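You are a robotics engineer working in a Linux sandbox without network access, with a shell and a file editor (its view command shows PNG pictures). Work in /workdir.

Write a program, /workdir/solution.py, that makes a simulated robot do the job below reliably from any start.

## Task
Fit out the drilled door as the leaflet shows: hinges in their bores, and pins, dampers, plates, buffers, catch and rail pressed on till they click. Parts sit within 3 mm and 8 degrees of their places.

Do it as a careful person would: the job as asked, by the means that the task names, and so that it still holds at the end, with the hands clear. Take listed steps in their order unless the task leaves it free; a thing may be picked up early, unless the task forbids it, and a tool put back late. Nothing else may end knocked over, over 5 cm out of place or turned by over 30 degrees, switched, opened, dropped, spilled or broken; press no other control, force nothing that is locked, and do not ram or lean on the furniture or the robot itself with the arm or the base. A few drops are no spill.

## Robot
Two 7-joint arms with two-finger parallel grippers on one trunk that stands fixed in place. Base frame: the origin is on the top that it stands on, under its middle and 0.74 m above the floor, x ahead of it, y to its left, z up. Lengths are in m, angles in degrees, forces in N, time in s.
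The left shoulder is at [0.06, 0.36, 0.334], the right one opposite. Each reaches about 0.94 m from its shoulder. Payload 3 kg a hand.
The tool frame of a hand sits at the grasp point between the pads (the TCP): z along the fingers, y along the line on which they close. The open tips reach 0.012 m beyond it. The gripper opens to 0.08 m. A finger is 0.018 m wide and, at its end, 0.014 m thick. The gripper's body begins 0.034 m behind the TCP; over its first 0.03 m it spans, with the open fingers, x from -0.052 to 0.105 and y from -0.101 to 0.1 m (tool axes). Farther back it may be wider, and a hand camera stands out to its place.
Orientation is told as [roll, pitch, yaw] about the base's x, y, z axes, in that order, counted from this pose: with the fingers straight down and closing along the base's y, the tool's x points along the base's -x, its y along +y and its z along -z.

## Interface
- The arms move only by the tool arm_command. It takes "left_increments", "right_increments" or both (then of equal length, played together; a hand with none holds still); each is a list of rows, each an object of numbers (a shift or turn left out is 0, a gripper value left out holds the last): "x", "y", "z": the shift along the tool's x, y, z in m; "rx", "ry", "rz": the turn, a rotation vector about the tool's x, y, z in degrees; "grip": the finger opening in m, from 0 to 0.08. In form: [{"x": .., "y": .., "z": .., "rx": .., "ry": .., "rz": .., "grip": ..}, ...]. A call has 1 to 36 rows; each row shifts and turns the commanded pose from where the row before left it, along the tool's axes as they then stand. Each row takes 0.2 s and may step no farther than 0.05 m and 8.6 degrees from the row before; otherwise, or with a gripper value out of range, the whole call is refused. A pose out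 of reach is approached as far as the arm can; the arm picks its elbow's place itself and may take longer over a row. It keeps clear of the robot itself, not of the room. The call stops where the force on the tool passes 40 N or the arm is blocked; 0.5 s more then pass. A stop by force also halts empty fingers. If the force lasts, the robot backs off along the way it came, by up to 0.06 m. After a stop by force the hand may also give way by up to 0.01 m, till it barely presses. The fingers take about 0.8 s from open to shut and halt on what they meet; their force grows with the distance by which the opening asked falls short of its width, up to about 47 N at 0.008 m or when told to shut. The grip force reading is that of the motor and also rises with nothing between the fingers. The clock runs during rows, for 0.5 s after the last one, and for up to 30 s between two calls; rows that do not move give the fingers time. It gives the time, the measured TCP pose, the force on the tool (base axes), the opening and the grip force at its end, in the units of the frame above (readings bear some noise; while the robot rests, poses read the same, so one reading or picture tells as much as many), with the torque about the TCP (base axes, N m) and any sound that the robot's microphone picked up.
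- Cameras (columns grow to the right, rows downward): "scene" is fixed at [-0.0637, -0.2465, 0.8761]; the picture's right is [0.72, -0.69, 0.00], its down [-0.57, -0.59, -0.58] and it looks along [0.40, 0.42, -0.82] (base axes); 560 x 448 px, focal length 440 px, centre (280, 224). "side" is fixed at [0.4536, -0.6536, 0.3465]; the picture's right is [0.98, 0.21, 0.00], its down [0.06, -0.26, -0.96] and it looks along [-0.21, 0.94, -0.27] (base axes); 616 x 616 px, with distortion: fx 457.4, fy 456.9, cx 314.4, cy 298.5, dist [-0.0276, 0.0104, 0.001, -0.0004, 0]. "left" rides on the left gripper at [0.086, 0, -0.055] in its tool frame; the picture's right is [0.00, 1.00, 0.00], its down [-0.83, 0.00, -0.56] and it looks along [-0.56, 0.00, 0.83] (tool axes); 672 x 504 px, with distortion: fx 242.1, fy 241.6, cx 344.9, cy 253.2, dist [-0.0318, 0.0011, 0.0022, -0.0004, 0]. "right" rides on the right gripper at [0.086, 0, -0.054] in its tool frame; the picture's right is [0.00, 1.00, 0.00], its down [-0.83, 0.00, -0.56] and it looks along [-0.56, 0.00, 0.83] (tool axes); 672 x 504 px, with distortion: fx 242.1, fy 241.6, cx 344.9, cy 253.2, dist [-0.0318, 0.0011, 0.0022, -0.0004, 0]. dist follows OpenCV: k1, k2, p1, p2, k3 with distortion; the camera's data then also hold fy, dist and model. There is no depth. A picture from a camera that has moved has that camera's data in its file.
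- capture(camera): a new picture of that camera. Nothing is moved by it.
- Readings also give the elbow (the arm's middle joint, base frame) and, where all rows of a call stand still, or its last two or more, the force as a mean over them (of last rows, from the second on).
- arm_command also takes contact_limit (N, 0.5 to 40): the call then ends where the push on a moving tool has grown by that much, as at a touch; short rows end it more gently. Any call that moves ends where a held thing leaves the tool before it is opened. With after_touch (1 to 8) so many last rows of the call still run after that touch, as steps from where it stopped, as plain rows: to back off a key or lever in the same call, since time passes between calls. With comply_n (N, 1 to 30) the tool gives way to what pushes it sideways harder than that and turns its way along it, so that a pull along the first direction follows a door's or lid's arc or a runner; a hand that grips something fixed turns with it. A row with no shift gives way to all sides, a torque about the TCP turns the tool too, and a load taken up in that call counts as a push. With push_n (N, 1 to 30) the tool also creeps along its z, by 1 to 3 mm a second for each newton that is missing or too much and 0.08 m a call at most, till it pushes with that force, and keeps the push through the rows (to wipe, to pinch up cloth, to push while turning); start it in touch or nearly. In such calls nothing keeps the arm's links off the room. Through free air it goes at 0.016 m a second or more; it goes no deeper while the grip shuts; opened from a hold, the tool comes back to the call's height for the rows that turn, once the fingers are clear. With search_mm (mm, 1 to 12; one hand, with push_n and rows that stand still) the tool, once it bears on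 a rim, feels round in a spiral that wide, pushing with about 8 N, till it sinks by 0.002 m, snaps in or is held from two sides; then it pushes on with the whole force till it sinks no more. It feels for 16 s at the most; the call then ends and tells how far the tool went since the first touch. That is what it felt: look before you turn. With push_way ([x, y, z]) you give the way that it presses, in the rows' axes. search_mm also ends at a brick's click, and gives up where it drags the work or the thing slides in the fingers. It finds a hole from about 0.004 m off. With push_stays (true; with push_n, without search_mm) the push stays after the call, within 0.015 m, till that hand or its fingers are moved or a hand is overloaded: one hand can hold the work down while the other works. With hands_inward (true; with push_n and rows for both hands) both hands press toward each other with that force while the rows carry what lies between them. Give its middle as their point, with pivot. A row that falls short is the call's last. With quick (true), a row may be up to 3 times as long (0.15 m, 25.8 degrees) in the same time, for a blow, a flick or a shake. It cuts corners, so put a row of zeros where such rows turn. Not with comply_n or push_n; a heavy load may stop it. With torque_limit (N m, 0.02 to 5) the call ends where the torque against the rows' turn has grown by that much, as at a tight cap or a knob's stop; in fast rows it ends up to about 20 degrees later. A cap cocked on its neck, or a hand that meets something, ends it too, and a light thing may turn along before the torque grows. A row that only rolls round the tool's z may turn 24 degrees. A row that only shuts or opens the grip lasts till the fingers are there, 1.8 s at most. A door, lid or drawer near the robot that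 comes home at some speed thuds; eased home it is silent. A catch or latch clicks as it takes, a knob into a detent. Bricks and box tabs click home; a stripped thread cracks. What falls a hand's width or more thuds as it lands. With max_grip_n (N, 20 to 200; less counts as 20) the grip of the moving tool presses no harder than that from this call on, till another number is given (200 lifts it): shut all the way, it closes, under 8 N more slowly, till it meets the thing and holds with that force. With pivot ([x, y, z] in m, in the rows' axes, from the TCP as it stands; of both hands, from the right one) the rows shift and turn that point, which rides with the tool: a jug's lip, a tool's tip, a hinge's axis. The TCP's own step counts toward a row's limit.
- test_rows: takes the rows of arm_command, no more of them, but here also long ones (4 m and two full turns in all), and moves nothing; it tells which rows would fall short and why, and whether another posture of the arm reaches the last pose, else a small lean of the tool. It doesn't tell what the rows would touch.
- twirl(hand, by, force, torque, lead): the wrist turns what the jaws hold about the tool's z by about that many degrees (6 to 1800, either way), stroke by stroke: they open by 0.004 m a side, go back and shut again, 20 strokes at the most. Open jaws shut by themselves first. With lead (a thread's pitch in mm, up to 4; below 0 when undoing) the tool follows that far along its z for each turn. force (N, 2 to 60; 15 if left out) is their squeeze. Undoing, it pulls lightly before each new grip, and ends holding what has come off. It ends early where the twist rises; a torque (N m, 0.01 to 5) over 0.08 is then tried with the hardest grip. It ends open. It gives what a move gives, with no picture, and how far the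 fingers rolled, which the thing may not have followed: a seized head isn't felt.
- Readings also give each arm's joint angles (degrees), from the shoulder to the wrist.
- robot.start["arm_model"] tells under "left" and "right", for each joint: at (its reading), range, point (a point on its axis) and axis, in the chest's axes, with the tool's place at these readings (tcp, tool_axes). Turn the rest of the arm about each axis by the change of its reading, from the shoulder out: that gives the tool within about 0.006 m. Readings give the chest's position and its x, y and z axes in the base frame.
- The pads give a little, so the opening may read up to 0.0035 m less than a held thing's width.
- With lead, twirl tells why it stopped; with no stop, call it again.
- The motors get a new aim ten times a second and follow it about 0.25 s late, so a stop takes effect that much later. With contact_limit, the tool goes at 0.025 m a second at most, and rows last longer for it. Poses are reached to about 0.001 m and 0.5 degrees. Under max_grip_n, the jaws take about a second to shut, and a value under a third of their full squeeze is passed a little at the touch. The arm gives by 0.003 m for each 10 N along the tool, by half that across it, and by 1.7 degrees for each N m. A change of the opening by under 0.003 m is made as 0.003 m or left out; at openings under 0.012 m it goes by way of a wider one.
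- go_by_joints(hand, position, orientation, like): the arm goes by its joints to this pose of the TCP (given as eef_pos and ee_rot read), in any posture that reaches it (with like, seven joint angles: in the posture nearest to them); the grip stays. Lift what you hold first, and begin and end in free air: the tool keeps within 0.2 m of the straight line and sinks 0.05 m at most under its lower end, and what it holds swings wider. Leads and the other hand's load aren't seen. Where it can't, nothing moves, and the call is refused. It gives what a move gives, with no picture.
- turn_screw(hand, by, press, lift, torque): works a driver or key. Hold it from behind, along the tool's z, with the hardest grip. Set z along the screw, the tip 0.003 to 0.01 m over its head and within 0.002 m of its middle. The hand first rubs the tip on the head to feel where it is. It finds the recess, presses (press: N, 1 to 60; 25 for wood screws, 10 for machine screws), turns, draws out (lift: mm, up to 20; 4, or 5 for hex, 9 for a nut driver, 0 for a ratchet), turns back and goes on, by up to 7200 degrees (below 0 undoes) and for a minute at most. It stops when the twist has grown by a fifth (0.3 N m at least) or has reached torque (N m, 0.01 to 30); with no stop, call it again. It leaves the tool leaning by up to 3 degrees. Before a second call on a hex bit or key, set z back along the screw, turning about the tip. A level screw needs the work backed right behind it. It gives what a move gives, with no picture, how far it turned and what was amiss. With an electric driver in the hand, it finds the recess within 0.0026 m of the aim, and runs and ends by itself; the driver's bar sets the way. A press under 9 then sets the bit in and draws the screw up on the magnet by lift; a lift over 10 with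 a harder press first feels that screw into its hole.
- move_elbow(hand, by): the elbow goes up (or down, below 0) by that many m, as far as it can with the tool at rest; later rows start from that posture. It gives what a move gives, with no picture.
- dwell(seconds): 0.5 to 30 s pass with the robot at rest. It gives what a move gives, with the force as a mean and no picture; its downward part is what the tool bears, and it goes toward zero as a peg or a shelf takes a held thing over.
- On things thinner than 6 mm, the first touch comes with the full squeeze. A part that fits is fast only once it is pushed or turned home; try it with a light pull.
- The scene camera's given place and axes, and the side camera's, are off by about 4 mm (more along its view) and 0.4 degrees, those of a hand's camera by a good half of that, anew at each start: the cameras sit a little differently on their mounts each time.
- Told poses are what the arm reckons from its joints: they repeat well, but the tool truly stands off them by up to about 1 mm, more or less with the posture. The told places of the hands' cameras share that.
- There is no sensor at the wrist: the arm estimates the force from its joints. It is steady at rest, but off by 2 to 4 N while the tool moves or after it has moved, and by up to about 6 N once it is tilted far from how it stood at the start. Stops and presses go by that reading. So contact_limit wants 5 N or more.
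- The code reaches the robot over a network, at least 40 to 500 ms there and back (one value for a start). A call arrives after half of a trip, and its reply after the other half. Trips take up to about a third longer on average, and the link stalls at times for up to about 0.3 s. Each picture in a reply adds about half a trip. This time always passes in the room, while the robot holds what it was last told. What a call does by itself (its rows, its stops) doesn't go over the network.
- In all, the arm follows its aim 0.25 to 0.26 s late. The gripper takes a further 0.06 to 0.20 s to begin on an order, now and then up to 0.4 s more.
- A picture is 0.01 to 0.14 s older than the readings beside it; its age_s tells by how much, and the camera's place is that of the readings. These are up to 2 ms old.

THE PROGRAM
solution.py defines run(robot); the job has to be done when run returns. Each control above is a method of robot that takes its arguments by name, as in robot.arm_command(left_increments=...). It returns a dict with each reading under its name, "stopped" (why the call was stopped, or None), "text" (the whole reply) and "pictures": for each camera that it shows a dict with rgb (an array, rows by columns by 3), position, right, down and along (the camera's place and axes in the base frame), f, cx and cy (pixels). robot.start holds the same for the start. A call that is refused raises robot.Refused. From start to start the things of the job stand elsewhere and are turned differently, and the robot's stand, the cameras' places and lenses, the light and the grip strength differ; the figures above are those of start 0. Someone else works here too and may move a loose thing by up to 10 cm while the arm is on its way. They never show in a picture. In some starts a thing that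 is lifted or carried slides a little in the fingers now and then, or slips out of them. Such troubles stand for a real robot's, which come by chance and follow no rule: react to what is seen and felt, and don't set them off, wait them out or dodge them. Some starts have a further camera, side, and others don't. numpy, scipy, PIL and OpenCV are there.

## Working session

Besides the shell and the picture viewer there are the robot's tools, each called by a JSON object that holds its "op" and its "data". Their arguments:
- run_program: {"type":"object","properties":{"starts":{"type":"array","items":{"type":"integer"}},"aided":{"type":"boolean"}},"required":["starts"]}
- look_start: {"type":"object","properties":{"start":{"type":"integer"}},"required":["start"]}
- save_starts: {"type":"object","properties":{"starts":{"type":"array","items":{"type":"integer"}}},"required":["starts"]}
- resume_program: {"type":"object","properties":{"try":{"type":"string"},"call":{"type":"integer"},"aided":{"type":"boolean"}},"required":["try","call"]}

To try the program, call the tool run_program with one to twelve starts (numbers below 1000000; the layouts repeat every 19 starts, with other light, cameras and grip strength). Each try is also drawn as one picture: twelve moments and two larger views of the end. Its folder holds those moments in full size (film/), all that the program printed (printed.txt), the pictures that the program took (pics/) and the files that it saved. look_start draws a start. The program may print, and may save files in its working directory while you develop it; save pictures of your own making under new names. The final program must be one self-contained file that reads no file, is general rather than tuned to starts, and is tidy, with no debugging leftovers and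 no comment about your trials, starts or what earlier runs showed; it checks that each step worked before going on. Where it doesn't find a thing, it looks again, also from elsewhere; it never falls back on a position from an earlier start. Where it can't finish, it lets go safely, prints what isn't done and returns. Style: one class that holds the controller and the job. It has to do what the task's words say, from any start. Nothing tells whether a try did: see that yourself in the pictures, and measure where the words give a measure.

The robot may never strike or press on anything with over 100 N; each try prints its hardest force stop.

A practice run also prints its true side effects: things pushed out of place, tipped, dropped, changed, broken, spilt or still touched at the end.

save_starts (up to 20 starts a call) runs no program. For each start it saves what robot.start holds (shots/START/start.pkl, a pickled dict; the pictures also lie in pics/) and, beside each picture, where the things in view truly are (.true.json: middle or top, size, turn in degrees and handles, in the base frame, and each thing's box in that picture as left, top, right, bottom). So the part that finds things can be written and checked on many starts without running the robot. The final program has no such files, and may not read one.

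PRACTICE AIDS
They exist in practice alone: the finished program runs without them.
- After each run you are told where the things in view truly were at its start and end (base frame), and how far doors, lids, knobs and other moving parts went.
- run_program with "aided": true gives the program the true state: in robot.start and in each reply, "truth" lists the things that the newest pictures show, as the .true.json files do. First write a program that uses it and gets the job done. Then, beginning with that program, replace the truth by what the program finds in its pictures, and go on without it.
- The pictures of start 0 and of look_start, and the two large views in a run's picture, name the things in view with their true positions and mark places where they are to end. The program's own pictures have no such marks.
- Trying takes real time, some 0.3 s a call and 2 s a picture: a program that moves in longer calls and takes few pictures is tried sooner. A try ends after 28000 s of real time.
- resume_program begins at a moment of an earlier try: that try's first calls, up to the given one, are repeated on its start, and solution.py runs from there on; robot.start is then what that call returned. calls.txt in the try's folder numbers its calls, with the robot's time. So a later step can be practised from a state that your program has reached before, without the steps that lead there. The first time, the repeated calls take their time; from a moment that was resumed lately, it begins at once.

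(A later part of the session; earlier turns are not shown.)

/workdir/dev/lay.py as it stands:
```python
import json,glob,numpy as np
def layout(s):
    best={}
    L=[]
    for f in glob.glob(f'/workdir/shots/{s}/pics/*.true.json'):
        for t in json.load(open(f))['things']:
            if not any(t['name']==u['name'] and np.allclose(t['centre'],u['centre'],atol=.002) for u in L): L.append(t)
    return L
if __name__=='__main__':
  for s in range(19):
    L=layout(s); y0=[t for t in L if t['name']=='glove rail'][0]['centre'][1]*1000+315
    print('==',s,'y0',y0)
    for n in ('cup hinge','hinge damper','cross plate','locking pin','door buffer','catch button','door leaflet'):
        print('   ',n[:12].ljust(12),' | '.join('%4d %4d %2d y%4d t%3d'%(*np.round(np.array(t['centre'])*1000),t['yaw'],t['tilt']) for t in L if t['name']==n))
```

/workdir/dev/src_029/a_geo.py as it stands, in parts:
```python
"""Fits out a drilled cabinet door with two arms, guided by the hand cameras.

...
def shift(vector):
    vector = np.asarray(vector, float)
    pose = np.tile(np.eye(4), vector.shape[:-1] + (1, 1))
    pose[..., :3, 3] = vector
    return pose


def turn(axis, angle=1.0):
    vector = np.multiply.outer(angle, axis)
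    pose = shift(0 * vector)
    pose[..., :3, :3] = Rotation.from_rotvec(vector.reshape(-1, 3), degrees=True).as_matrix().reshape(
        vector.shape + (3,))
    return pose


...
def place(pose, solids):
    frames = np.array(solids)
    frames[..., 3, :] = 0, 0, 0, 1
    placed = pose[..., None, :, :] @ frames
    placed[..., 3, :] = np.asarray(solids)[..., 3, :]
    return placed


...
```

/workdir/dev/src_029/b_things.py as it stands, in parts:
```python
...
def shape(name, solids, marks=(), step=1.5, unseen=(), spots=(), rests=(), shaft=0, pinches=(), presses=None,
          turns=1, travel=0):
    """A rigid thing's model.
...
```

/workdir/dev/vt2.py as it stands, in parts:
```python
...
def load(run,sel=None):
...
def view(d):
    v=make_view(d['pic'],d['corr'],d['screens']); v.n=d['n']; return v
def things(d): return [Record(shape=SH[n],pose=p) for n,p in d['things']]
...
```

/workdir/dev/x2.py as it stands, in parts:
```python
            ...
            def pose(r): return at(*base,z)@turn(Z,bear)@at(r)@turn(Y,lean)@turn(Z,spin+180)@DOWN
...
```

```bash
cd /workdir/dev; sed -n 400,730p src/d_ctl.py
```

```text
        points = grid(*reach, 3) + middle
        points[..., 2] = floor(points.reshape(-1, 3), self.supports()).reshape(points.shape[:2]) + 7
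        ground = clearance(place(shift(points), [cylinder(1, 0, 1)]),
                           [*self.fixed[1:], *solids_of(self.leaflet)], 8.0) > 6
        views = self.observe(arm, points[::14, ::14][ground[::14, ::14]] + 15 * Z, 250, count)
        for thing in self.board, self.door, self.leaflet:
            self.refit(thing, views, (3, 3, 0.001, 0.001, 0.001, 1))
        self.parts = [part for part in self.parts
                      if part.seat or (abs(centre(part) - middle)[:2] > np.subtract(reach, 15)).any()]
        if not any(part.shape is RAIL for part in self.parts):
            self.find_rail(views, points[8::16, 8::16][ground[8::16, 8::16]])
        screens = self.scenery()
        views = [without(view, self.things(), screens) for view in views]
        for rated, form, pose in discover(points, ground, views, self.supports(), screens):
            if all(clearance(place(pose, form.solids), solids_of(part)) > -1 for part in self.parts):
                self.add_part(form, pose, rated)

    def find_rail(self, views, spots):
        """Looks for the rail in its rack, and else lying about the spots."""
        rail = self.add_part(RAIL, self.board.pose @ at(0, -315, 5) @ turn(Z, 90), 0)
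        if self.refit(rail, views, (1, 1, 0.5, 1, 1, 0.5)):
            return
        self.parts.pop()
        screens = self.scenery()
        views = [without(view, self.things(), screens) for view in views]
        readings = [reading for spot in spots if (best := clearest(views, spot, screens, 2))
                    for reading in recognise([RAIL], spot, best, self.supports(), screens, 32, coarse=4)]
        readings = [self.scan_rail(pose, clearest(views, put(pose, RAIL.middle), screens, 4) or views, screens)
                    for _, _, pose in sorted(readings, key=lambda reading: -reading[0])[:4]]
        rated, pose = max(readings, key=lambda reading: reading[0], default=(0, None))
        if rated > 1.5 * RAIL.evidence:
            self.add_part(RAIL, settled(RAIL, pose), rated)

    def scan_rail(self, guess, views, screens):
        frame = shift(put(guess, RAIL.middle)) @ turn(Z, np.degrees(np.arctan2(guess[1, 1], guess[0, 1])))
        return scan(RAIL, guess, frame, (4, 4, 1.5, 4, 2, 3), views, screens, self.random)

    def survey_table(self):
        for arm in self.arms:
            self.survey(arm, put(self.board.pose, [15, 275 * arm.side, 0]), (315, 300), 7)

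    def handiest(self, spot):
        """The arm that is best placed to look at a spot; after setbacks, at times the other one."""
        arm = min(self.arms, key=lambda arm: abs(norm((spot - arm.shoulder)[:2]) - 450))
        return self.other(arm) if self.snags % 4 == 3 else arm

    def look_round(self):
        """Looks afresh at the place from which a part has gone."""
        spot = self.mislaid[-1]
        self.survey(self.handiest(spot), spot, (140, 140), 4)
        self.doubts.append(self.mislaid.pop())

    def find_door(self, arm):
        """Finds the door again from above."""
        self.make_room(arm)
        views = self.observe(arm, put(self.door.pose, grid(110, 170, 55).reshape(-1, 3) + 2 * Z), 260, 3)
        if not self.refit(self.door, views, (5, 5, 0.001, 0.001, 0.001, 2)):
            pose, share = locate(DOOR, self.door.pose, (120, 120), views, ())
            if share < 0.3:
                raise Setback("the door is not to be seen")
            self.relocate(self.door, pose)
        self.door_in_doubt = False
        for seat in self.seats:
            if seat.shape is HINGE and seat.part and not self.pinned(seat):
                self.check_hinge(seat.part, views)

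    def pinned(self, cup):
        return any(seat.part and seat.shape is PIN and norm((seat.pose - cup.pose)[:3, 3]) < 40 for seat in self.seats)

    def check_hinge(self, part, views):
        """A hinge that has turned or risen in its bore counts as loose again."""
        poses = combine(part.pose, shift(np.outer([0, 5, 10], Z)), turn(Z, np.arange(-30, 31, 5)))
        scores = sweep(HINGE, poses, np.zeros((1, 3)), views, self.scenery(part), 2)
        pose = fit(HINGE, poses[scores.argmax()], views, self.scenery(part), (1, 1, 2, 3, 3, 5))[0]
        error = inv(part.pose) @ pose
        self.log("hinge off by", error[:3, 3], turn_vector(error))
        if error[2, 3] > 3 or abs(turn_vector(error)[2]) > 4:
            part.pose = pose
            self.unseat(part)

    def examine(self, part):
        """What the thing at a part's place is and how it lies, seen from close by; None if there is nothing."""
        arm = self.handiest(centre(part))
        self.make_room(arm)
        self.spread(arm)
        views, form = self.close_views(arm, part, 3), part.shape
        if form is RAIL:
            rated, pose = self.scan_rail(part.pose, views, self.scenery(part))
        else:
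            rated, form, pose = recognise(SMALL_PARTS, centre(part), views, self.supports(), self.scenery(part),
                                          hints=[(form, part.pose), (form, part.pose @ form.flip)])[0]
        self.log("inspect", part.shape.name, form.name, rated, pose[2, 2], put(pose, form.middle))
        if rated > form.evidence:
            return rated, form, settled(form, pose, Z / 2 + part.pose[:3, 2] * (part.shape is form))

    def inspect(self, part):
        """Makes sure of a loose part before it is taken."""
        reading = self.examine(part)
        if not reading:
            self.lose(part)
            raise Setback("the %s is not where it was" % part.shape.name)
        expected = part.shape
        part.rating, part.shape, part.pose = reading
        if part.shape is not expected:
            raise Setback("that is no %s" % expected.name)

    # ------------------------------------------------------------ planning

    def ways(self, arm, poses, grasps, part, rise, least=0.4, pull=0):
        """For each grasp, the easiest of the part's poses to use it at: cost, pose and joint angles.

        The hand has to be free to rise by so much and to back off along its fingers.
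        """
        obstacles = self.scenery(part)
        tools, which = combine(poses, grasps["pose"]), np.tile(np.arange(len(grasps)), len(poses))
        alive = np.nonzero((tilt(tools) < 50) & (abs(tools[:, 2, 1]) < (0.6 if arm.load else 0.45)))[0]
        hands = hands_of(grasps)
        snug = clearance(place(tools[alive], hands[which[alive]]), obstacles, 4.0)
        alive, snug = alive[snug > least], snug[snug > least]
        tools, which = tools[alive], which[alive]
        gap = np.min([clearance(place(moved, hands[which]), obstacles, 7.0) for moved in (
            at(z=4) @ tools, at(z=rise / 2) @ tools, at(z=rise) @ tools, tools @ at(z=-STAND_OFF / 2),
            tools @ at(z=-STAND_OFF))], 0)
        joints, strain = best_postures(arm, tools, arm.joints, pull)
        strain += blocked(tools[:, :3, 3] + 2 * Z, (tools @ at(z=-STAND_OFF / 2) @ CAMERA)[:, :3, 3], obstacles)
        partner = grown(arm_solids(self.other(arm), self.other(arm).parked)[0], 9)
        limbs = np.concatenate([arm_solids(arm, joints)[1], place(tools, PALM[-1:])], 1)
        strain += crowding(np.minimum(clearance(limbs, [*obstacles, *partner], 40.0),
                                      clearance(place(at(z=50), limbs), partner, 40.0)), 5, 10)
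        found = Record(cost=np.full((len(poses), len(grasps)), np.inf), joints=np.zeros((len(poses), len(grasps), 7)))
        found.joints.reshape(-1, 7)[alive] = joints
        found.cost.flat[alive] = (grasps["cost"][which] + (tilt(tools) / 35) ** 2 + crowding(gap, least, 1.5) + strain
                                  + crowding(snug, least, 1) / 2 + self.random.uniform(0, self.snags % 12, len(alive)))
        best = found.cost.argmin(0), np.arange(len(grasps))
        return Record(cost=found.cost[best], poses=poses[best[0]], joints=found.joints[best])

    def target(self, seat):
        return self.door.pose @ seat.pose

    def fitting_costs(self, arm, part, seat):
        """How hard it is to fit the part with each of its grasps."""
        form = part.shape
        cost, fitting = np.full(len(form.grasps), np.inf), form.grasps["use"] == FITTING
        if form is seat.shape:
            cost[fitting] = self.ways(arm, self.target(seat) @ form.symmetry, form.grasps[fitting], part,
                                      form.travel + HOVER).cost
        return cost

    def meeting(self, giver, part, grasp, onward):
        """How to pass a part held by this grasp to the other hand, given the onward costs of that hand's grasps."""
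        form, taker, draw = part.shape, self.other(giver), self.random.integers
        choices = np.repeat(np.argsort(onward)[:80], len(form.symmetry))
        choices = self.random.permutation(choices[np.isfinite(onward[choices])])[:500]
        takes = form.grasps[choices]
        takes["pose"] = form.symmetry[draw(len(form.symmetry), size=len(takes))] @ takes["pose"]
        hands = hands_of(takes, 4)
        giving = place(grasp["pose"], hand_solids(grasp["width"]))
        leaving = place(grasp["pose"] @ shift([0 * Z, -15 * Z]), hand_solids(grasp["width"] + SPREAD)).reshape(-1, 4, 4)
        gap = np.minimum(clearance(place(takes["pose"] @ at(z=-15), hands), giving, 8.0),
                         clearance(place(takes["pose"], hands), [*giving, *leaving], 8.0))
        cost = onward[choices] + crowding(gap, 1.2, 2)
        if not np.isfinite(cost).any():
            return Record(cost=np.inf)
        k = self.random.choice(np.argsort(cost)[:min(25, np.isfinite(cost).sum())], 4000)
        spots = self.random.uniform([230, -120, 110], [400, 120, 220], (4000, 3))
        poses = shift(spots) @ turn(Rotation.random(4000, self.random).as_rotvec(degrees=True))
        gives, gets = poses @ grasp["pose"], poses @ takes["pose"][k]
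        cost = (cost[k] + (tilt(gives) / 70) ** 2 + (tilt(gets) / 70) ** 2 + spots[:, 2] / 200
                + giver.side * (gives[:, 1, 2] - gets[:, 1, 2]) + 1.5)
        i = np.argsort(cost)[:400]
        (give_joints, give_strain), (get_joints, get_strain) = (
            best_postures(arm, tools[i], arm.joints, pull=0) for arm, tools in ((giver, gives), (taker, gets)))
        cost, plans = cost[i] + give_strain + get_strain, [Record(cost=np.inf)]
        for j in np.argsort(cost)[:min(40, np.isfinite(cost).sum())]:
            limbs = [np.concatenate(arm_solids(arm, joints[j])[:2]) for arm, joints in ((giver, give_joints), (taker, get_joints))]
            palms = [place(tools[i[j]], PALM) for tools in (gives, gets)]
            gap = min(clearance(limbs[0], [*limbs[1], *palms[1]], 60.0), clearance(limbs[1], palms[0], 60.0),
                      clearance(np.concatenate([limbs[0][3:], limbs[1][3:], *palms]), self.scenery(part), 60.0),
                      clearance(np.concatenate(palms), self.unknown, 60.0) + 25)
            plans.append(Record(cost=cost[j] + crowding(gap, 20, 15), pose=poses[i[j]], grasp=takes[k[i[j]]],
                                give_joints=give_joints[j], get_joints=get_joints[j]))
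        return min(plans, key=lambda plan: plan.cost)

    def drags(self, part):
        """Plans to draw or roll a part under the fingertips to where there is more room round it."""
        edges, obstacles = put(part.pose, part.shape.edges[:, :3]), self.scenery(part)
        top = edges[edges[:, 2] > edges[:, 2].max() - 1].mean(0)
        pulls, below = put(turn(Z, np.arange(0, 360, 10)), [30 * X])[:, 0], floor(top[None], self.supports())
        moved = place(shift(0.5 * pulls + 3 * Z) @ part.pose, part.shape.solids)
        leeway = (clearance(moved, self.fixed[1:], 120.0) / 2 - abs(pulls @ part.pose[:3, 2]) * (part.shape.shaft > 0) / 10
                  + clearance(moved, [solid for solid in obstacles if solid[2, 3] + solid[3, 2] > below + 1], 25.0))
        plans, left = [], leeway + self.random.uniform(0, 1 + 3 * self.doubt(part), len(pulls))
        for _ in range(3):
            i = left.argmax()
            left[pulls @ pulls[i] > 0.9 * 30 ** 2] = -np.inf
            trails = inv(part.pose) @ strokes(top + Z, pulls[i], obstacles, self.random)
            lengths = norm(trails[-1] - trails[0], axis=(1, 2))
            for arm in self.arms:
                ways = [self.ways(arm, part.pose[None], listed(poses, 0, 0, 0), part, 30) for poses in trails]
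                cost = np.max([way.cost for way in ways], 0) - lengths / 10 + (leeway.max() - leeway[i]) / 2
                j = cost.argmin()
                plans.append(Record(cost=cost[j] + 34 - 4 * part.tries + 2 * self.doubt(part), arm=arm, use=DRAGGING,
                                    grasp=listed(trails[0], 0, 0, 0)[j], joints=ways[0].joints[j],
                                    pull=lengths[j] * unit(pulls[i])))
        return plans

    def plan(self, part, seat):
        """Which arm takes a loose part and how: to fit it, to pass it on, or to bring it into the open."""
        form, plans = part.shape, []
        onward = {arm.name: self.fitting_costs(arm, part, seat) for arm in self.arms}

        def picks(arm, poses, grasps):
            ways = self.ways(arm, poses, grasps, part, 60)
            grasps = grasps.copy()
            grasps["pose"] = inv(part.pose) @ ways.poses @ grasps["pose"]
            return ways.cost, grasps, ways.joints

        def consider(i, use, rest):
            plans.append(Record(cost=cost[i] + rest, arm=arm, grasp=grasps[i], use=use, joints=joints[i]))

        for arm in self.arms:
            cost, grasps, joints = picks(arm, part.pose @ form.symmetry, form.grasps)
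            direct = (cost + onward[arm.name]).argmin()
            consider(direct, FITTING, onward[arm.name][direct])
            consider(cost.argmin(), MOVING, 17 + 10 * part.moves)
            left, theirs = cost.copy(), onward[self.other(arm).name]
            left[grasps["use"] == FITTING] += 2
            for _ in range(8):
                i = left.argmin()
                if left[i] + theirs.min() + 5 < min(plan.cost for plan in plans):
                    consider(i, PASSING, 2 + self.meeting(arm, part, grasps[i], theirs).cost)
                left += 2 * (norm(form.grasps["pose"] - form.grasps["pose"][i], axis=(1, 2)) < 8)
                left[i] = np.inf
        for good_enough in 20, 27, 34:
            if min(plan.cost for plan in plans) > good_enough:
                tight = tight_grasps(form, part.pose, self.scenery(part), self.random)
                for arm in self.arms:
                    cost, grasps, joints = picks(arm, part.pose[None], tight)
                    consider(cost.argmin(), MOVING, 18 + 10 * part.moves)
        if min(plan.cost for plan in plans) > 35 - 4 * part.tries:
            plans += self.drags(part)
        self.log("plans", form.name, [(p.arm.name[0], "MPFD"[p.use], round(float(p.cost), 1)) for p in plans if p.cost < 99])
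        best = min(plans, key=lambda plan: plan.cost)
        if not np.isfinite(best.cost):
            raise Setback("no way to take the %s" % form.name)
        return best

    # ------------------------------------------------------------ handling

    def held(self, arm):
        """The grasp by which the arm holds its load now."""
        grasp = np.array([arm.grasp])
        grasp["pose"] = inv(arm.load.pose) @ arm.pose
        return grasp

    def approach(self, arm, part, grasp, joints):
        """Brings the open fingers to a part, after a last look at it; gives by what pose they miss it."""
        hold = grasp["pose"]
        self.grip(arm, grasp["opening"])
        self.go_to(arm, part.pose @ hold @ at(z=-STAND_OFF), joints)
        before = centre(part)
        view = self.single_out(part, self.capture(arm))
        seen = self.refit(part, [view], (0.5, 0.5, 0.3, 0.3, 0.3, 1), (3, 2, 1.5, 1, 0.8))
        if not seen or norm(centre(part) - before) > 3.5:
            raise Setback("the %s has been moved" % part.shape.name)
        self.steer(arm, part.pose @ hold @ at(z=-14))
        self.glide(arm, part.pose @ hold @ at(z=0 if grasp["width"] else 5), step=2, contact_limit=6)
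        self.log("reached", (inv(part.pose @ hold) @ arm.pose)[:3, 3], turn_vector(inv(part.pose @ hold) @ arm.pose))
        return inv(part.pose @ hold) @ arm.pose

    def take(self, arm, part, grasp, joints):
        """Closes the fingers on a part."""
        miss = self.approach(arm, part, grasp, joints)
        if norm(miss[:3, 3]) < 3.5:
            self.grip(arm, 0)
        error = arm.opening - grasp["width"] + 0.5
        if error > 2 or error < (0.4 * -grasp["width"] - 2 if grasp["use"] == MOVING else -3):
            self.withdraw(arm, grasp["opening"])
            raise Setback("the fingers do not close on the %s" % part.shape.name)
        part.pose = arm.pose @ inv(grasp["pose"] @ shift(miss[:3, 3] * [1, 0, 1]) @ turn(turn_vector(miss) * Y))
        arm.load, arm.grasp = part, grasp

    def withdraw(self, arm, opening=None):
        """Lets go and backs off."""
        arm.load = None
        self.grip(arm, opening or arm.opening + SPREAD + 0.5)
        self.glide(arm, arm.pose @ at(z=-STAND_OFF), step=12)

    def drag(self, arm, part, plan):
        """Draws or rolls a part along under the shut fingertips."""
        self.approach(arm, part, plan.grasp, plan.joints)
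        self.glide(arm, shift(plan.pull) @ arm.pose, step=1.2, push_n=8, push_way=(-arm.pose[2, :3]).tolist())
        self.glide(arm, arm.pose @ at(z=-STAND_OFF), step=8)
        self.lose(part)

    def doubt(self, part):
        """How often a part has been lost sight of at this part's place."""
        return sum(norm((centre(part) - spot)[:2]) < 8 for spot in self.doubts)

    def choose(self, seat):
        """The loose part to take next: one that bars the seat, else one well seen, not hemmed in, or on the door."""
        home = Record(shape=seat.shape, pose=self.target(seat))
        loose = [part for part in self.parts if not part.seat]
        loose = ([part for part in loose if gap_between(part, home) < 8]
                 or [part for part in loose if part.shape is seat.shape])

        def promise(part):
            near = [norm(centre(one) - centre(part)) for one in loose]
            on_door = (abs(put(inv(self.door.pose), centre(part)))[:2] < [110, 180]).all()
            return (min(part.rating / part.shape.radius, 3) - part.tries - self.doubt(part)
                    - np.exp(-np.divide(near, 25)).sum() + 2 * on_door)

        return max(loose, key=promise, default=None)

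    def fetch(self, seat):
        """Picks up a part for the seat."""
        part = self.choose(seat)
        if not part or part.tries > 3:
            self.survey_table()
            raise Setback("no %s within reach" % seat.shape.name)
        try:
            self.inspect(part)
            self.compare(part)
            plan = self.plan(part, seat)
            self.make_room(plan.arm)
            if plan.use == DRAGGING:
                return self.drag(plan.arm, part, plan)
            self.take(plan.arm, part, plan.grasp, plan.joints)
        except Setback:
            part.tries += 1
            raise
```

```bash
cd /workdir/dev; sed -n 730,1044p src/d_ctl.py
```

```text
            raise
        part.next = plan.use
        self.glide(plan.arm, at(z=max(30, part.shape.travel + 8)) @ plan.arm.pose, step=5)

    def place_load(self, arm, views, leeway):
        """Finds how the load sits between the pads; tells whether the views show it. One view can only confirm it."""
        part, screens = arm.load, self.scenery(arm.load)
        if part.shape is RAIL:
            return self.place_rail(arm, views)
        form = HELD_PLATE if part.shape is PLATE else part.shape
        pinch, angles = arm.pose @ at(z=5), np.arange(-24, 25, 6)
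        poses = pinch @ turn(Y, angles) @ inv(pinch) @ part.pose
        shifts = grid(9, 9, 1.5).reshape(-1, 3) @ arm.pose[:3, [0, 2, 1]].T
        scores = sweep(form, poses, shifts, views, screens, 1.5) - 0.15 * abs(angles)[:, None] - 0.5 * norm(shifts, axis=1)
        i, j = np.unravel_index(scores.argmax(), scores.shape)
        fits = [fit(form, pose, views, screens, leeway, frame=pinch)[0]
                for pose in (part.pose, shift(shifts[j]) @ poses[i], part.pose @ form.flip)]
        ratings = np.array([rating(form, pose, views, screens) for pose in fits]) - [0, 4, 12 + 100 * (form is HELD_PLATE)]
        self.log("load", form.name, len(views), ratings, shifts[j], angles[i], (fits[ratings.argmax()] - part.pose)[:3, 3], turn_vector(fits[ratings.argmax()] @ inv(part.pose)))
        best = fits[ratings.argmax()]
        stray = norm(put(best, form.edges[:, :3]) - put(fits[0], form.edges[:, :3]), axis=1).max()
        seen = ratings.max() > form.evidence * 2 / 3 and (len(views) > 1 or stray < 2.5)
        if seen:
            part.pose = best
        return seen

    def place_rail(self, arm, views):
        """Finds how the rail sits between the pads, in which its round bar also rolls."""
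        part, along = arm.load, put(inv(arm.load.pose), arm.pose[:3, 3])[1]
        if len(views) == 1 and abs(along) < 15:
            frame, spread = part.pose @ at(0, along, 45), (0.3, 2, 1, 2, 1, 0.5)
        elif len(views) == 1:
            return False
        else:
            frame, spread = arm.pose @ at(z=5), (3, 2, 3, 5, 5, 5)
        rated, pose = scan(RAIL, part.pose, frame, spread, views, self.scenery(part), self.random, toll=5)
        self.log("load rail", len(views), rated, (inv(frame) @ pose @ inv(part.pose) @ frame)[:3, 3], turn_vector(inv(frame) @ pose @ inv(part.pose) @ frame))
        if rated > RAIL.evidence:
            part.pose = pose
        return rated > RAIL.evidence

    def sight_load(self, arm):
        """Finds the load by the camera of the hand that holds it."""
        return self.place_load(arm, [self.single_out(arm.load, self.capture(arm))], (0.5, 0.2, 0.5, 0.5, 1.5, 0.5))

    def sight_load_across(self, arm):
        """Finds the load by the camera of the other hand."""
        viewer = self.other(arm)
        self.spread(viewer)
        if not self.place_load(arm, self.close_views(viewer, arm.load, 2), (2, 2, 2, 1.5, 2.5, 1.5)):
            raise Setback("the %s is not seen between the fingers" % arm.load.shape.name)

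    def hold_out(self, arm):
        """Holds the load out toward the other hand, where nothing hides it."""
        poses = at(330, 50 * arm.side, 170) @ turn(X, -45 * arm.side) @ turn(Z, self.random.uniform(-180, 180, 6)) @ DOWN
        joints, cost = best_postures(arm, poses, arm.joints)
        self.go_to(arm, poses[cost.argmin()], joints[cost.argmin()])

    def hand_over(self, giver, seat):
        """Passes the load to the other hand."""
        part, taker = giver.load, self.other(giver)
        self.sight_load(giver)
        onward = self.fitting_costs(taker, part, seat)
        plan = self.meeting(giver, part, self.held(giver)[0], onward)
        if not np.isfinite(plan.cost):
            raise Setback("the hands cannot meet")
        self.make_room(giver)
        self.go_to(giver, plan.pose @ inv(part.pose) @ giver.pose, plan.give_joints)
        self.sight_load_across(giver)
        hand = place(part.pose @ plan.grasp["pose"], hand_solids(plan.grasp["opening"]))
        if clearance(hand, place(giver.pose, hand_solids(giver.opening))) < 0:
            raise Setback("the %s has slid in the fingers" % part.shape.name)
        self.take(taker, part, plan.grasp, plan.get_joints)
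        part.next = FITTING
        self.withdraw(giver)

    def put_down(self, arm):
        """Lays the load on a free place of the door, where both hands can get at it."""
        part, form = arm.load, arm.load.shape
        self.make_room(arm)
        spots = put(self.door.pose, [[x, y, 0] for x in (25, -55) for y in (0, 30, -30, 110, -110)])
        free = clearance(place(shift(spots), [cylinder(form.radius, 1, 30)]), self.scenery(part, self.door, self.board), 40.0)
        spot = spots[(free - np.arange(len(spots)) + self.random.uniform(0, 5 * (part.moves + self.snags), len(spots))).argmax()]
        rests = [poses for poses in resting_poses(form, spot, self.supports()) if poses[0, 2, 3] > spot[2] - 1]
        way = self.ways(arm, at(z=1.5) @ combine(np.concatenate(rests), form.symmetry), self.held(arm), part, 40, -1.5)
        if not np.isfinite(way.cost[0]):
            raise Setback("no place to lay the %s" % form.name)
        goal = way.poses[0] @ inv(part.pose) @ arm.pose
        self.go_to(arm, at(z=14) @ goal, way.joints[0])
        if not self.glide(arm, at(z=-6) @ goal, step=1, contact_limit=5):
            self.lift(arm, 0.6)
        part.moves, part.tries = part.moves + 1, 0
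        self.withdraw(arm)

    # ------------------------------------------------------------ fitting

    def push(self, arm, force):
        """Pushes straight down, easing off what presses sideways, till a click is heard or the tool sinks no more."""
        clicks, idle, ease = self.clicks, arm.force, 0 * Z
        for attempt in range(6):
            before = arm.pose[2, 3]
            rows = [dict(zip("xyz", (ease @ arm.pose[:3, :3] / 2000).tolist()))] * 2 + [{}] * 6
            self.command(arm, rows, push_n=force, push_way=(-arm.pose[2, :3]).tolist())
            ease = SIDEWAYS_GIVE * (arm.force - idle) * [1, 1, 0]
            if self.clicks > clicks or before - arm.pose[2, 3] < 1 and (norm(ease) < 0.7 or attempt > 1):
                return

    def sight_door(self, arm):
        """Corrects the door's pose for this posture of the arm; gives the view."""
        view = self.capture(arm)
        if not self.refit(self.door, [view], (3, 3, 1, 0.02, 0.02, 1)):
            self.door_in_doubt = True
            raise Setback("the door has been moved")
        return view

    def hold_over(self, arm, seat):
        """Brings the load precisely over its seat; gives the tool's pose at which it will be home."""
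        part, form = arm.load, seat.shape
        self.make_room(arm)
        way = self.ways(arm, self.target(seat) @ form.symmetry, self.held(arm), part, form.travel + HOVER, -1)
        if not np.isfinite(way.cost[0]):
            part.next = PASSING
            raise Setback("the %s cannot be fitted as it is held" % form.name)
        turned = inv(self.target(seat)) @ way.poses[0]

        def above(height):
            return at(z=form.travel + height) @ self.target(seat) @ turned @ inv(part.pose) @ arm.pose

        self.go_above(arm, above(HOVER), way.joints[0])
        if (not self.sight_load(arm) or seat.misses % 3) and self.snags % 4 != 3:
            if self.snags > 1:
                self.hold_out(arm)
            self.sight_load_across(arm)
            self.make_room(arm)
        if not np.isfinite(self.ways(arm, self.target(seat) @ turned[None], self.held(arm), part, HOVER, -2).cost[0]):
            raise Setback("the %s has slid in the fingers" % form.name)
        self.compare(part)
        self.go_near(arm, above(HOVER), way.joints[0])
        view = self.sight_door(arm)
        if form is not RAIL and not self.refit(part, [view], (0.3, 0.1, 0.3, 0.3, 1, 0.3), (2, 1.5, 1, 0.8),
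                                               arm.pose @ at(z=5)):
            self.sight_load(arm)
        self.compare(part)
        self.steer(arm, above(5))
        return above(-form.travel)

    def insert(self, arm, seat):
        """Sets the load on its seat, feels for the way in, pushes it home and lets go."""
        part, form = arm.load, seat.shape
        home, clicks = self.hold_over(arm, seat), self.clicks

        def higher(height):
            return (part.pose - self.target(seat))[2, 3] > height and self.clicks == clicks

        rim = form.travel - 3.5
        self.glide(arm, shift((self.target(seat) - part.pose)[:3, 3] - 2 * Z) @ arm.pose, step=2, contact_limit=8)
        self.log("height", (part.pose - self.target(seat))[2, 3], "of", form.travel)
        for aside in HOPS if form in (HINGE, RAIL) else ():
            if higher(rim - 1):
                self.lift(arm, 4)
                self.steer(arm, shift(aside + (form.travel + 5) * Z) @ home)
                self.glide(arm, shift(aside - 2 * Z) @ home, step=1.5, contact_limit=7)
                self.log("height hop", aside, (part.pose - self.target(seat))[2, 3])
        if form.shaft and higher(4 if form is RAIL else rim):
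            self.push(arm, 14)
        if form not in (HINGE, RAIL) and higher(rim):
            self.command(arm, [{}] * 3, push_n=12, search_mm=4, push_way=(-arm.pose[2, :3]).tolist())
            self.log("searched", (part.pose - self.target(seat))[2, 3], (part.pose - self.target(seat))[:2, 3])
        if higher(1.5 if form is HINGE else -3) and not higher(4 if form is RAIL else rim):
            self.push(arm, 12 if form is HINGE else 26)
        self.log("pushed", (part.pose - self.target(seat))[2, 3], (part.pose - self.target(seat))[:2, 3], self.clicks - clicks)
        error = (part.pose - self.target(seat))[:3, 3]
        if self.clicks == clicks and (error[2] < -3 or higher(3 if form in (HINGE, RAIL) else form.travel - 5)):
            self.lift(arm, form.travel + HOVER - error[2])
            self.door_in_doubt = True
            seat.misses += 1
            raise Setback("the %s does not go in" % form.name)
        self.withdraw(arm)
        part.seat, seat.part, part.pose = seat, part, self.target(seat)
        seat.done = form is HINGE or self.clicks > clicks
        self.sight_door(arm)
        self.compare(part)
        self.log("SEATED", form.name, seat.done)

    def press(self, seat):
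        """Presses a part that sits on its seat with the fingertips till it clicks."""
        part, form = seat.part, seat.shape
        ways = [self.ways(arm, part.pose @ form.symmetry, form.presses, part, 30, pull=0.015) for arm in self.arms]
        arm, way = min(zip(self.arms, ways), key=lambda pair: pair[1].cost.min())
        i, clicks = way.cost.argmin(), self.clicks
        if not np.isfinite(way.cost[i]):
            raise Setback("no way to press the %s" % form.name)
        relative = inv(part.pose) @ way.poses[i] @ form.presses["pose"][i]
        self.make_room(arm)
        self.grip(arm, form.presses["opening"][i])
        self.go_near(arm, at(z=max(form.travel, 20) + 5) @ part.pose @ relative, way.joints[i])
        self.sight_door(arm)
        home = part.pose @ relative
        self.steer(arm, at(z=max(form.travel, 12) + 2) @ home)
        missing = self.glide(arm, at(z=-6) @ home, step=2, contact_limit=7) and self.clicks == clicks
        for force in 18, 30:
            if not missing and self.clicks == clicks:
                self.push(arm, force)
        if not missing and self.clicks == clicks:
            self.glide(arm, at(z=-8) @ arm.pose, step=1)
        height = (arm.pose - home)[2, 3]
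        self.lift(arm, max(form.travel, 30))
        self.log("PRESSED", form.name, height, self.clicks - clicks, missing)
        seat.done = self.clicks > clicks
        if missing:
            self.lose(part)
        elif not seat.done:
            self.review(seat, height)
        if not seat.done:
            raise Setback("the %s does not click" % form.name)

    def review(self, seat, height):
        """Looks at a part that does not click at this height; unless it sits as it should, it counts as loose again."""
        part, home = seat.part, self.target(seat)
        part.pose = at(z=max(height, 0)) @ home
        _, form, pose = self.examine(part) or (0, part.shape, part.pose)
        square = form is seat.shape and pose[2, 2] > 0.9 and norm(put(pose - home, form.middle)[:2]) < 4
        if form is PLATE and height < 3:
            pose = pose @ form.flip
        elif square and (height < 3 or form is not RAIL and self.snags < 2):
            part.pose, seat.done = home, height < 3 and self.snags > 1
            return
        part.shape, part.pose = form, pose
        self.unseat(part)

    # ------------------------------------------------------------ the job

    def holder(self):
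        return next((arm for arm in self.arms if arm.load), None)

    def advance(self, seat):
        """Does the next thing that brings a part home to the seat."""
        arm = self.holder()
        if self.door_in_doubt:
            self.find_door(arm or self.handiest(centre(self.door)))
        elif self.mislaid and not arm:
            self.look_round()
        else:
            if seat.part:
                self.press(seat)
            elif not arm:
                self.fetch(seat)
            elif arm.load.shape is not seat.shape:
                self.put_down(arm)
            elif arm.load.next == FITTING:
                self.insert(arm, seat)
            elif arm.load.next == PASSING:
                self.hand_over(arm, seat)
            else:
                self.put_down(arm)
            self.snags = 0

    def fill_seats(self):
        """Works on the seats in their order, and changes the approach when setbacks recur."""
        while seat := next((seat for seat in self.seats if not seat.done), None):
            seat.steps += 1
            if seat.steps > 80 or self.snags > 28:
                raise Setback("the %s cannot be brought home" % seat.shape.name)
            try:
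                self.advance(seat)
            except Setback as reason:
                self.snags += 1
                self.log("SETBACK", reason)
                if self.holder() and self.snags % 4 == 0:
                    part = self.holder().load
                    part.next = {FITTING: MOVING, MOVING: PASSING, PASSING: FITTING}[part.next]
            self.checkpoint()

    def persist(self, action, *arguments):
        for tries_left in 2, 1, 0:
            try:
                return action(*arguments)
            except Setback:
                if not tries_left:
                    raise

    def let_go(self, arm):
        """Lays down what the hand still holds, or at least lowers it till it bears."""
        try:
            self.persist(self.put_down, arm)
        except Setback:
            if arm.load:
                self.glide(arm, at(z=-min(arm.pose[2, 3], 170)) @ arm.pose, step=5, contact_limit=6)
                self.withdraw(arm)

    def run(self):
        try:
            self.persist(self.find_workplace)
            for arm in self.arms:
                self.persist(self.calibrate, arm)
            self.persist(self.survey_table)
            self.checkpoint()
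            self.fill_seats()
        except (Setback, self.robot.Refused) as reason:
            print("Stopped:", reason)
        self.finish()

    def finish(self):
        for action, arm in product((self.let_go, self.park), self.arms):
            try:
                if arm.load or action == self.park:
                    self.persist(action, arm)
            except (Setback, self.robot.Refused) as reason:
                print("While clearing the hands:", reason)
        missing = [seat.shape.name for seat in self.seats if not seat.done]
        print("Not fitted: " + ", ".join(missing) if missing else "The door is fitted out.")


def run(robot):
    DoorFitter(robot).run()
```

```bash
cd /workdir/dev; cat dv.py; cat vt2.py; cat x16.py; cat ed.py; cat ev.sh lg.sh; ls /workdir/runs/029_start97 | head; ls /workdir/runs | wc -l; df -h /workdir | tail -1; nproc
```

```text
"""dev subclass: logging and recording"""
from devkit import *
from d_ctl import *
import inspect as insp
NAMES={'cup hinge':HINGE,'hinge damper':DAMPER,'cross plate':PLATE,'locking pin':PIN,'door buffer':BUFFER,'catch button':CATCH,'glove rail':RAIL}
SH={f.name:f for f in SMALL_PARTS+(RAIL,BOARD,DOOR,LEAFLET)}
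class Dev(DoorFitter):
    k=0; save=True
    def log(s,*a,dump=None):
        s.robot.log('   ',*[round(float(x),2) if isinstance(x,np.floating) else x for x in a])
        if dump and s.save: pickle.dump(dump,open('d%03d.pkl'%s.k,'wb'))
    def capture(s,arm):
        r=s.robot.capture(camera=arm.name); s.k+=1
        own=s.body(arm); own=own[norm(own[:,:3,3]-put(arm.pose,CAMERA[:3,3]),axis=1)>50]
        scr=np.concatenate([own,s.body(s.other(arm))])
        tag='/'.join(f.function for f in insp.stack(0)[5:0:-1] if f.function not in('run','<listcomp>','observe','<module>','_run_code','_run_module_as_main','fill','advance'))
        pic=dict(r['pictures'][arm.name])
        if s.save:
            pickle.dump(dict(pic=pic,screens=scr,arm=arm.name,tag=tag,T=arm.pose,q=arm.joints,opening=arm.opening,truth=r.get('truth'),corr=arm.correction,
             things=[(t.shape.name,t.pose) for t in s.things()],load=arm.load and (arm.load.shape.name,arm.load.pose)),open('v%03d.pkl'%s.k,'wb'))
        s.robot.log('    view',s.k,tag)
        return make_view(pic,arm.correction,scr)
    def compare(s,part):
        T=[t for t in s.robot.truth or () if NAMES.get(t['name']) is part.shape]
        if T:
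            t=min(T,key=lambda t:norm(np.array(t['centre'])*1000-centre(part)))
            s.log('TRUTH',part.shape.name,np.array(t['centre'])*1000,'yaw',t['yaw'],'tilt',t['tilt'],'mine-true',centre(part)-np.array(t['centre'])*1000,'my tilt %.0f yaw %.0f'%(180-tilt(part.pose),np.degrees(np.arctan2(part.pose[1,0],part.pose[0,0]))-90))

    def checkpoint(s):
        if not s.save: return
        d={k:v for k,v in vars(s).items() if k!='robot'}
        with open('ck%04d.pkl'%s.robot.n,'wb') as f: P(f).dump(d)
        s.robot.log('    CHECKPOINT',s.robot.n)
    @classmethod
    def resume(cls,robot,path):
        s=cls.__new__(cls); s.__dict__.update(U(open(path,'rb')).load()); [vars(t).setdefault('misses',0) for t in s.seats]; s.robot=robot; robot.n=int(path[-8:-4]); return s
class P(pickle.Pickler):
    def persistent_id(s,o): return o.name if isinstance(o,Record) and hasattr(o,'edges') else None
class U(pickle.Unpickler):
    def persistent_load(s,n): return SH[n]
from dv import *
from vt import overlay,zoom,rect,grid as mont,desc,solids_of as all_solids
from lay import layout
import glob
def load(run,sel=None):
    R=glob.glob(f'/workdir/runs/{run}*')[0]; D=[]
    for f in sorted(glob.glob(R+'/v*.pkl')):
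        n=int(f.split('/v')[-1][:-4])
        if isinstance(sel,(list,range,tuple)) and n not in sel: continue
        d=pickle.load(open(f,'rb')); d['n']=n
        if callable(sel) and not sel(d): continue
        D.append(d)
    return D
def view(d):
    v=make_view(d['pic'],d['corr'],d['screens']); v.n=d['n']; return v
def things(d): return [Record(shape=SH[n],pose=p) for n,p in d['things']]
def nominal(n):
    T=layout(n%19); y0=[t for t in T if t['name']=='glove rail'][0]['centre'][1]*1000+315
    lf=[t for t in T if t['name']=='door leaflet'][0]
    return y0,[Record(shape=BOARD,pose=at(310,y0,9)),Record(shape=DOOR,pose=at(290,y0,27)),Record(shape=LEAFLET,pose=at(lf['centre'][0]*1000,lf['centre'][1]*1000)@turn(Z,lf['yaw']+90)@at(-100)),Record(shape=RAIL,pose=at(310,y0-315,14)@turn(Z,90))]
from vt2 import *
ims=[]
d=load('029_start97',[169])[0]; v=view(d); T=things(d)
door=[t for t in T if t.shape is DOOR][0]
scr=np.concatenate([place(t.pose,t.shape.solids) for t in T if t is not door])
for sl in ((3,3,1,.02,.02,1),(3,3,.5,.02,.02,1),(3,3,.3,.02,.02,1),(3,3,.001,.02,.02,1)):
    p,m,vis=fit(DOOR,door.pose,[v],scr,sl,(4,3,2,1.5,1,.8)); print(sl,p[:3,3].round(1),m,vis)
print(door.pose[:3,3],[ (t['name'],t['centre']) for t in d['truth'] if 'door' in t['name'] or 'catch' in t['name']])
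im=d['pic']['rgb'].copy(); im=cv2.resize(im,None,fx=1.5,fy=1.5,interpolation=cv2.INTER_CUBIC)
_,px,_,L=outline(DOOR,door.pose[None],v,scr)
for q in px[L>0]: cv2.circle(im,tuple(((q+.5)*1.5-.5).round().astype(int).tolist()),1,(255,0,0),-1)
cv2.imwrite('/workdir/pics/a.png',im[...,::-1])
def edit(name,*pairs):
    p='/workdir/dev/src/'+name.replace('.py','')+'.py'; s=open(p).read()
    for a,b in zip(pairs[::2],pairs[1::2]):
        assert s.count(a)==1,(s.count(a),a)
        s=s.replace(a,b)
    open(p,'w').write(s)
def func(name,fname,text,indent=4):
    """replace (or delete, with text='') a whole def"""
    import re
    p='/workdir/dev/src/'+name.replace('.py','')+'.py'; s=open(p).read(); pad=' '*indent
    m=re.search(r'^%sdef %s\(.*?(?=^\n+(?: {0,%d}\S)|\Z)'%(pad,fname,indent),s,re.S|re.M); assert m,fname
    s=s[:m.start()]+text.lstrip('\n')+s[m.end():]
    open(p,'w').write(s)
#!/bin/bash
# ev.sh RUN: event overview
awk '/^#[0-9]/{n=$1;t=$2} /SETBACK|SEATED|PRESSED|pushed|searched|height|REFUSED|hinge off|plans/{print n,t,$0}' /workdir/runs/$1/log.txt | sed -e 's/  */ /g' -e 's/np.float64//g' -e 's/it found no way there.*like.://' -e "s/plans \([a-z]*\) .*/plan \1/" | awk '{if($3=="height"||$3=="pushed"||$3=="searched"||$3=="plan"){$1="";$2=""; printf "%s;",$0} else print $0}' | sed 's/  */ /g' | cut -c1-${W:-200}
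#!/bin/bash
# lg.sh run [from call] [to call]: compact log
awk -v a=${2:-0} -v b=${3:-99999} '/^#[0-9]/{n=substr($1,2)+0} n>=a&&n<=b' /workdir/runs/$1*/log.txt | sed -e "s,stops so far[^|]*,," -e 's/ q \[[^]]*\]//' -e 's/np.float64//g' -e 's/  */ /g' -e 's/\[ /[/g' -e 's/head pan, tilt: \[[^]]*\]//' -e 's/stopped in row/row/' -e 's/ w[0-9]* / /' -e "s/'contact_limit'/cl/" | cut -c1-${W:-190}
calls.txt
ck0077.pkl
ck0097.pkl
ck0107.pkl
ck0126.pkl
ck0139.pkl
ck0162.pkl
ck0170.pkl
ck0191.pkl
ck0211.pkl
109
/dev/vda        252G   20G   62G  25% /
2
```

```bash
cd /workdir/dev; cat > x17.py <<'E'
from vt2 import *
import sys,os
rows=[]
for R in sorted(glob.glob('/workdir/runs/029_start*')):
    run=os.path.basename(R)
    for d in load(run,lambda d:'sight_door' in d['tag']):
        v=view(d); T=things(d)
        door=[t for t in T if t.shape is DOOR][0]; board=[t for t in T if t.shape is BOARD][0]
        scr=np.concatenate([place(t.pose,t.shape.solids) for t in T if t is not door])
        tr=[t for t in d['truth'] if t['name'] in('drilled door','cabinet door','door')] or [t for t in d['truth'] if 'door' in t['name'] and t['size'][0]>.2 and 'leaflet' not in t['name']]
        if not tr: continue
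        t=tr[0]; true=at(t['centre'][0]*1000,t['centre'][1]*1000,27)@turn(Z,(t['yaw']+45)%90-45)
        pt=put(inv(true),d['T'][:3,3])*[1,1,0]
        F=lambda p,sl=(3,3,1,.02,.02,1),sg=(4,3,2,1.5,1,.8): fit(DOOR,p,[v],scr,sl,sg)
        A=F(door.pose); C=F(true)
        flat=at(z=27-door.pose[2,3])@door.pose
        B0=F(flat)
        Bs=[B0]+[F(shift(s)@flat) for s in ([3,0,0],[-3,0,0],[0,3,0],[0,-3,0])]
        B=max(Bs,key=lambda r:r[1])
        e=lambda r:np.r_[put(r[0],pt)-put(true,pt),r[1]/r[2],r[2]]
        rows.append((run,d['n'],d['tag'].split('/')[-2],e(A),e(B0),e(B),e(C)))
pickle.dump(rows,open('/tmp/x17.pkl','wb'))
for k,nm in enumerate(('A','B0','B','C')):
    E=np.array([r[3+k] for r in rows]); xy=norm(E[:,:2],axis=1)
    print(nm,len(E),'xy pct',np.percentile(xy,[50,90,97,99,100]).round(2),'z',np.percentile(abs(E[:,2]),[50,90,99,100]).round(2),'share',np.percentile(E[:,3],[0,1,10,50]).round(2))
for r in rows:
    if max(norm(r[k][:2]) for k in range(3,7))>2.2: print(r[:3],*[r[k][:4].round(1) for k in range(3,7)],round(r[6][4]))
E
time python3 x17.py 2>&1 | tail -40
```

```text
('029_start58', 31, 'insert') [ 2.2 -0.3  0.7  0.9] [ 2.2 -0.3  0.7  0.9] [ 2.2 -0.3  0.7  0.9] [ 2.2 -0.3  0.7  0.9] 628
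('029_start58', 87, 'hold_over') [ 2.8 -0.8  1.2  0.9] [ 2.8 -0.8  1.2  0.9] [ 2.8 -0.8  1.2  0.9] [ 2.8 -0.8  1.2  0.9] 489
('029_start58', 88, 'insert') [ 2.7 -1.   1.2  0.9] [ 2.7 -1.   1.2  0.9] [ 2.7 -1.   1.2  0.9] [ 2.7 -1.   1.2  0.9] 499
('029_start58', 118, 'insert') [ 1.7 -1.6  0.5  0.9] [ 1.7 -1.6  0.5  0.9] [ 1.7 -1.6  0.5  0.9] [ 1.7 -1.7  0.6  0.9] 562
('029_start58', 124, 'hold_over') [ 1.5 -1.4  0.3  0.6] [ 1.5 -1.4  0.3  0.6] [ 1.9 -1.3  0.4  0.6] [ 1.4 -1.5  0.1  0.6] 987
('029_start58', 139, 'hold_over') [ 2.4 -0.6  0.1  0.9] [ 2.4 -0.6  0.1  0.9] [ 2.4 -0.6  0.1  0.9] [ 2.5 -0.6  0.2  0.9] 323
('029_start58', 140, 'insert') [ 2.7 -0.8  0.1  0.9] [ 2.7 -0.8  0.1  0.9] [ 2.7 -0.8  0.1  0.9] [ 2.8 -0.8  0.2  0.9] 314
('029_start58', 154, 'hold_over') [ 1.9 -1.   0.1  0.6] [ 1.9 -1.   0.1  0.6] [ 2.1 -0.7  0.1  0.7] [ 1.8 -1.4 -0.2  0.8] 506
('029_start58', 155, 'insert') [ 1.1 -1.3  0.1  0.6] [ 1.1 -1.2  0.1  0.6] [ 1.5 -1.7  0.3  0.7] [ 1.1 -1.6 -0.1  0.8] 497
('029_start62', 180, 'hold_over') [0.9 1.5 0.2 0.6] [1.5 0.8 0.4 0.7] [ 1.   2.1 -0.   0.7] [1.3 0.9 0.3 0.7] 610
('029_start63', 168, 'hold_over') [-2.7  0.9 -0.2  0.8] [1.6 1.  0.1 0.9] [1.6 1.  0.1 0.9] [1.6 1.  0.  0.9] 348
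('029_start63', 169, 'insert') [-4.   0.3 -0.6  0.9] [-4.   0.3 -0.6  0.9] [1.4 0.7 0.2 0.9] [1.3 0.7 0.1 0.9] 346
('029_start63', 175, 'hold_over') [-4.5 -0.   0.3  0.8] [-4.9  1.5 -0.   0.8] [ 1.2  0.8 -0.1  0.9] [ 1.2  0.8 -0.1  0.9] 359
('029_start63', 176, 'insert') [-5.3  3.  -0.4  0.8] [-4.9  1.7  0.   0.8] [ 1.3  1.4 -0.   0.9] [ 1.2  1.3 -0.1  0.9] 398
('029_start63', 182, 'hold_over') [-6.9  1.5  1.8  0.6] [-6.7  2.1  2.   0.6] [0.8 1.7 0.1 0.9] [0.7 1.6 0.1 0.9] 307
('029_start66', 71, 'hold_over') [ 0.7  2.2 -0.4  0.9] [ 0.7  2.2 -0.4  0.9] [ 0.7  2.2 -0.4  0.9] [ 0.8  2.2 -0.5  0.9] 473
('029_start66', 151, 'hold_over') [1.4 1.2 0.3 0.7] [1.4 1.2 0.3 0.7] [1.3 1.9 0.  0.7] [1.6 1.1 0.4 0.7] 609
('029_start67', 192, 'insert') [-0.2  1.1 -0.   0.9] [-0.2  1.1 -0.   0.9] [-2.2  5.   2.2  0.8] [-0.2  1.1 -0.   0.9] 399
('029_start75', 37, 'hold_over') [-1.8 -1.3  0.4  0.7] [-1.8 -1.3  0.4  0.7] [-1.8 -1.3  0.4  0.7] [-1.8 -1.3  0.4  0.7] 1078
('029_start75', 202, 'insert') [-1.6  2.   0.3  0.5] [-1.4  2.   0.3  0.5] [0.3 0.9 0.3 0.9] [0.2 0.8 0.2 0.9] 410
('029_start75', 209, 'insert') [-1.  -2.5 -0.1  0.9] [-1.  -2.5 -0.1  0.9] [-3.7  2.7  2.6  0.9] [-1.1 -1.8 -0.1  0.9] 372
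('029_start80', 153, 'hold_over') [-1.7  1.2 -0.7  1. ] [-2.   2.  -1.2  1. ] [-2.1  2.3 -1.4  1. ] [-2.   2.  -1.2  1. ] 284
('029_start80', 154, 'insert') [-1.2  0.7  0.1  0.9] [-1.2  0.7  0.1  0.9] [-1.8  2.2 -0.8  0.9] [-1.2  0.7  0.1  0.9] 287
('029_start80', 184, 'insert') [-0.5 -1.3 -0.4  0.9] [-0.5 -1.3 -0.4  0.9] [-2.8  2.2  2.1  0.8] [-0.5 -1.5 -0.4  0.9] 404
('029_start97', 70, 'insert') [ 1.  -2.2  0.1  0.9] [ 1.  -2.2  0.1  0.9] [ 1.  -2.2  0.1  0.9] [ 1.  -2.2  0.   0.9] 403
('029_start97', 71, 'press') [ 1.4 -2.2  0.3  0.9] [ 1.4 -2.2  0.3  0.9] [ 1.4 -2.2  0.3  0.9] [ 1.4 -1.4  0.4  0.7] 511
('029_start97', 85, 'hold_over') [ 1.4 -2.4  0.5  0.9] [ 1.4 -2.4  0.5  0.9] [ 1.4 -2.4  0.5  0.9] [ 1.4 -2.3  0.5  0.9] 346
('029_start97', 86, 'insert') [ 1.2 -2.6  0.4  0.9] [ 1.2 -2.6  0.4  0.9] [ 1.2 -2.6  0.4  0.9] [ 1.2 -2.5  0.4  0.9] 351
('029_start97', 105, 'hold_over') [ 1.1 -2.4  0.1  0.9] [ 1.1 -2.4  0.1  0.9] [ 1.1 -2.4  0.1  0.9] [ 1.  -2.5  0.2  0.9] 378
('029_start97', 129, 'insert') [ 0.7 -2.2  0.1  0.7] [ 0.7 -2.2  0.1  0.7] [ 0.8 -2.2  0.1  0.7] [ 1.  -2.3 -0.1  0.8] 772
('029_start97', 154, 'hold_over') [-3.  -1.8 -0.1  0.8] [-3.  -1.8 -0.1  0.8] [ 0.6 -1.7  0.1  0.9] [ 0.6 -1.7 -0.   0.9] 345
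('029_start97', 155, 'insert') [-3.7 -1.2 -0.7  0.9] [-3.6 -1.2 -0.7  0.9] [ 0.9 -0.9  0.3  0.9] [ 0.9 -0.9  0.1  0.9] 335
('029_start97', 156, 'press') [-4.5 -1.4 -1.   0.8] [-4.  -1.3 -0.4  0.8] [ 0.8 -1.1  0.3  0.9] [ 0.8 -1.1  0.2  1. ] 351
('029_start97', 162, 'hold_over') [-3.5 -0.8 -0.2  0.8] [-3.4 -0.7 -0.1  0.8] [-0.3 -0.6 -0.1  0.9] [-0.2 -0.6 -0.   0.8] 361
('029_start97', 163, 'insert') [-3.8 -0.9  0.   0.8] [-3.7 -0.6  0.2  0.8] [-0.5 -0.7  0.1  0.9] [-0.5 -0.8  0.2  0.9] 347
('029_start97', 169, 'hold_over') [-3.1 -3.3  4.   0.9] [-3.1 -3.3  4.   0.9] [ 0.7 -1.8 -0.2  0.9] [ 0.8 -1.8 -0.1  0.9] 272
('029_start97', 178, 'hold_over') [ 3.1 -1.6  2.8  0.8] [ 0.8 -2.  -0.   0.9] [ 0.8 -2.  -0.   0.9] [ 0.9 -2.1 -0.1  0.9] 289
('029_start97', 179, 'insert') [3.  0.1 2.5 0.7] [0.7 1.1 0.2 0.8] [ 0.7 -1.5  0.1  0.9] [ 0.7 -1.5 -0.   0.9] 305
('029_start98', 59, 'insert') [ 2.3 -1.3 -0.1  0.9] [ 2.3 -1.3 -0.2  0.9] [ 2.3 -1.2 -0.2  0.9] [ 2.3 -1.3 -0.2  0.9] 375
('029_start98', 180, 'insert') [1.2 0.9 0.3 0.6] [1.2 0.9 0.3 0.6] [-3.2  2.8  2.4  0.5] [1.2 0.9 0.5 0.6] 493
real	1m43.533s
user	1m32.495s
sys	0m3.119s
```

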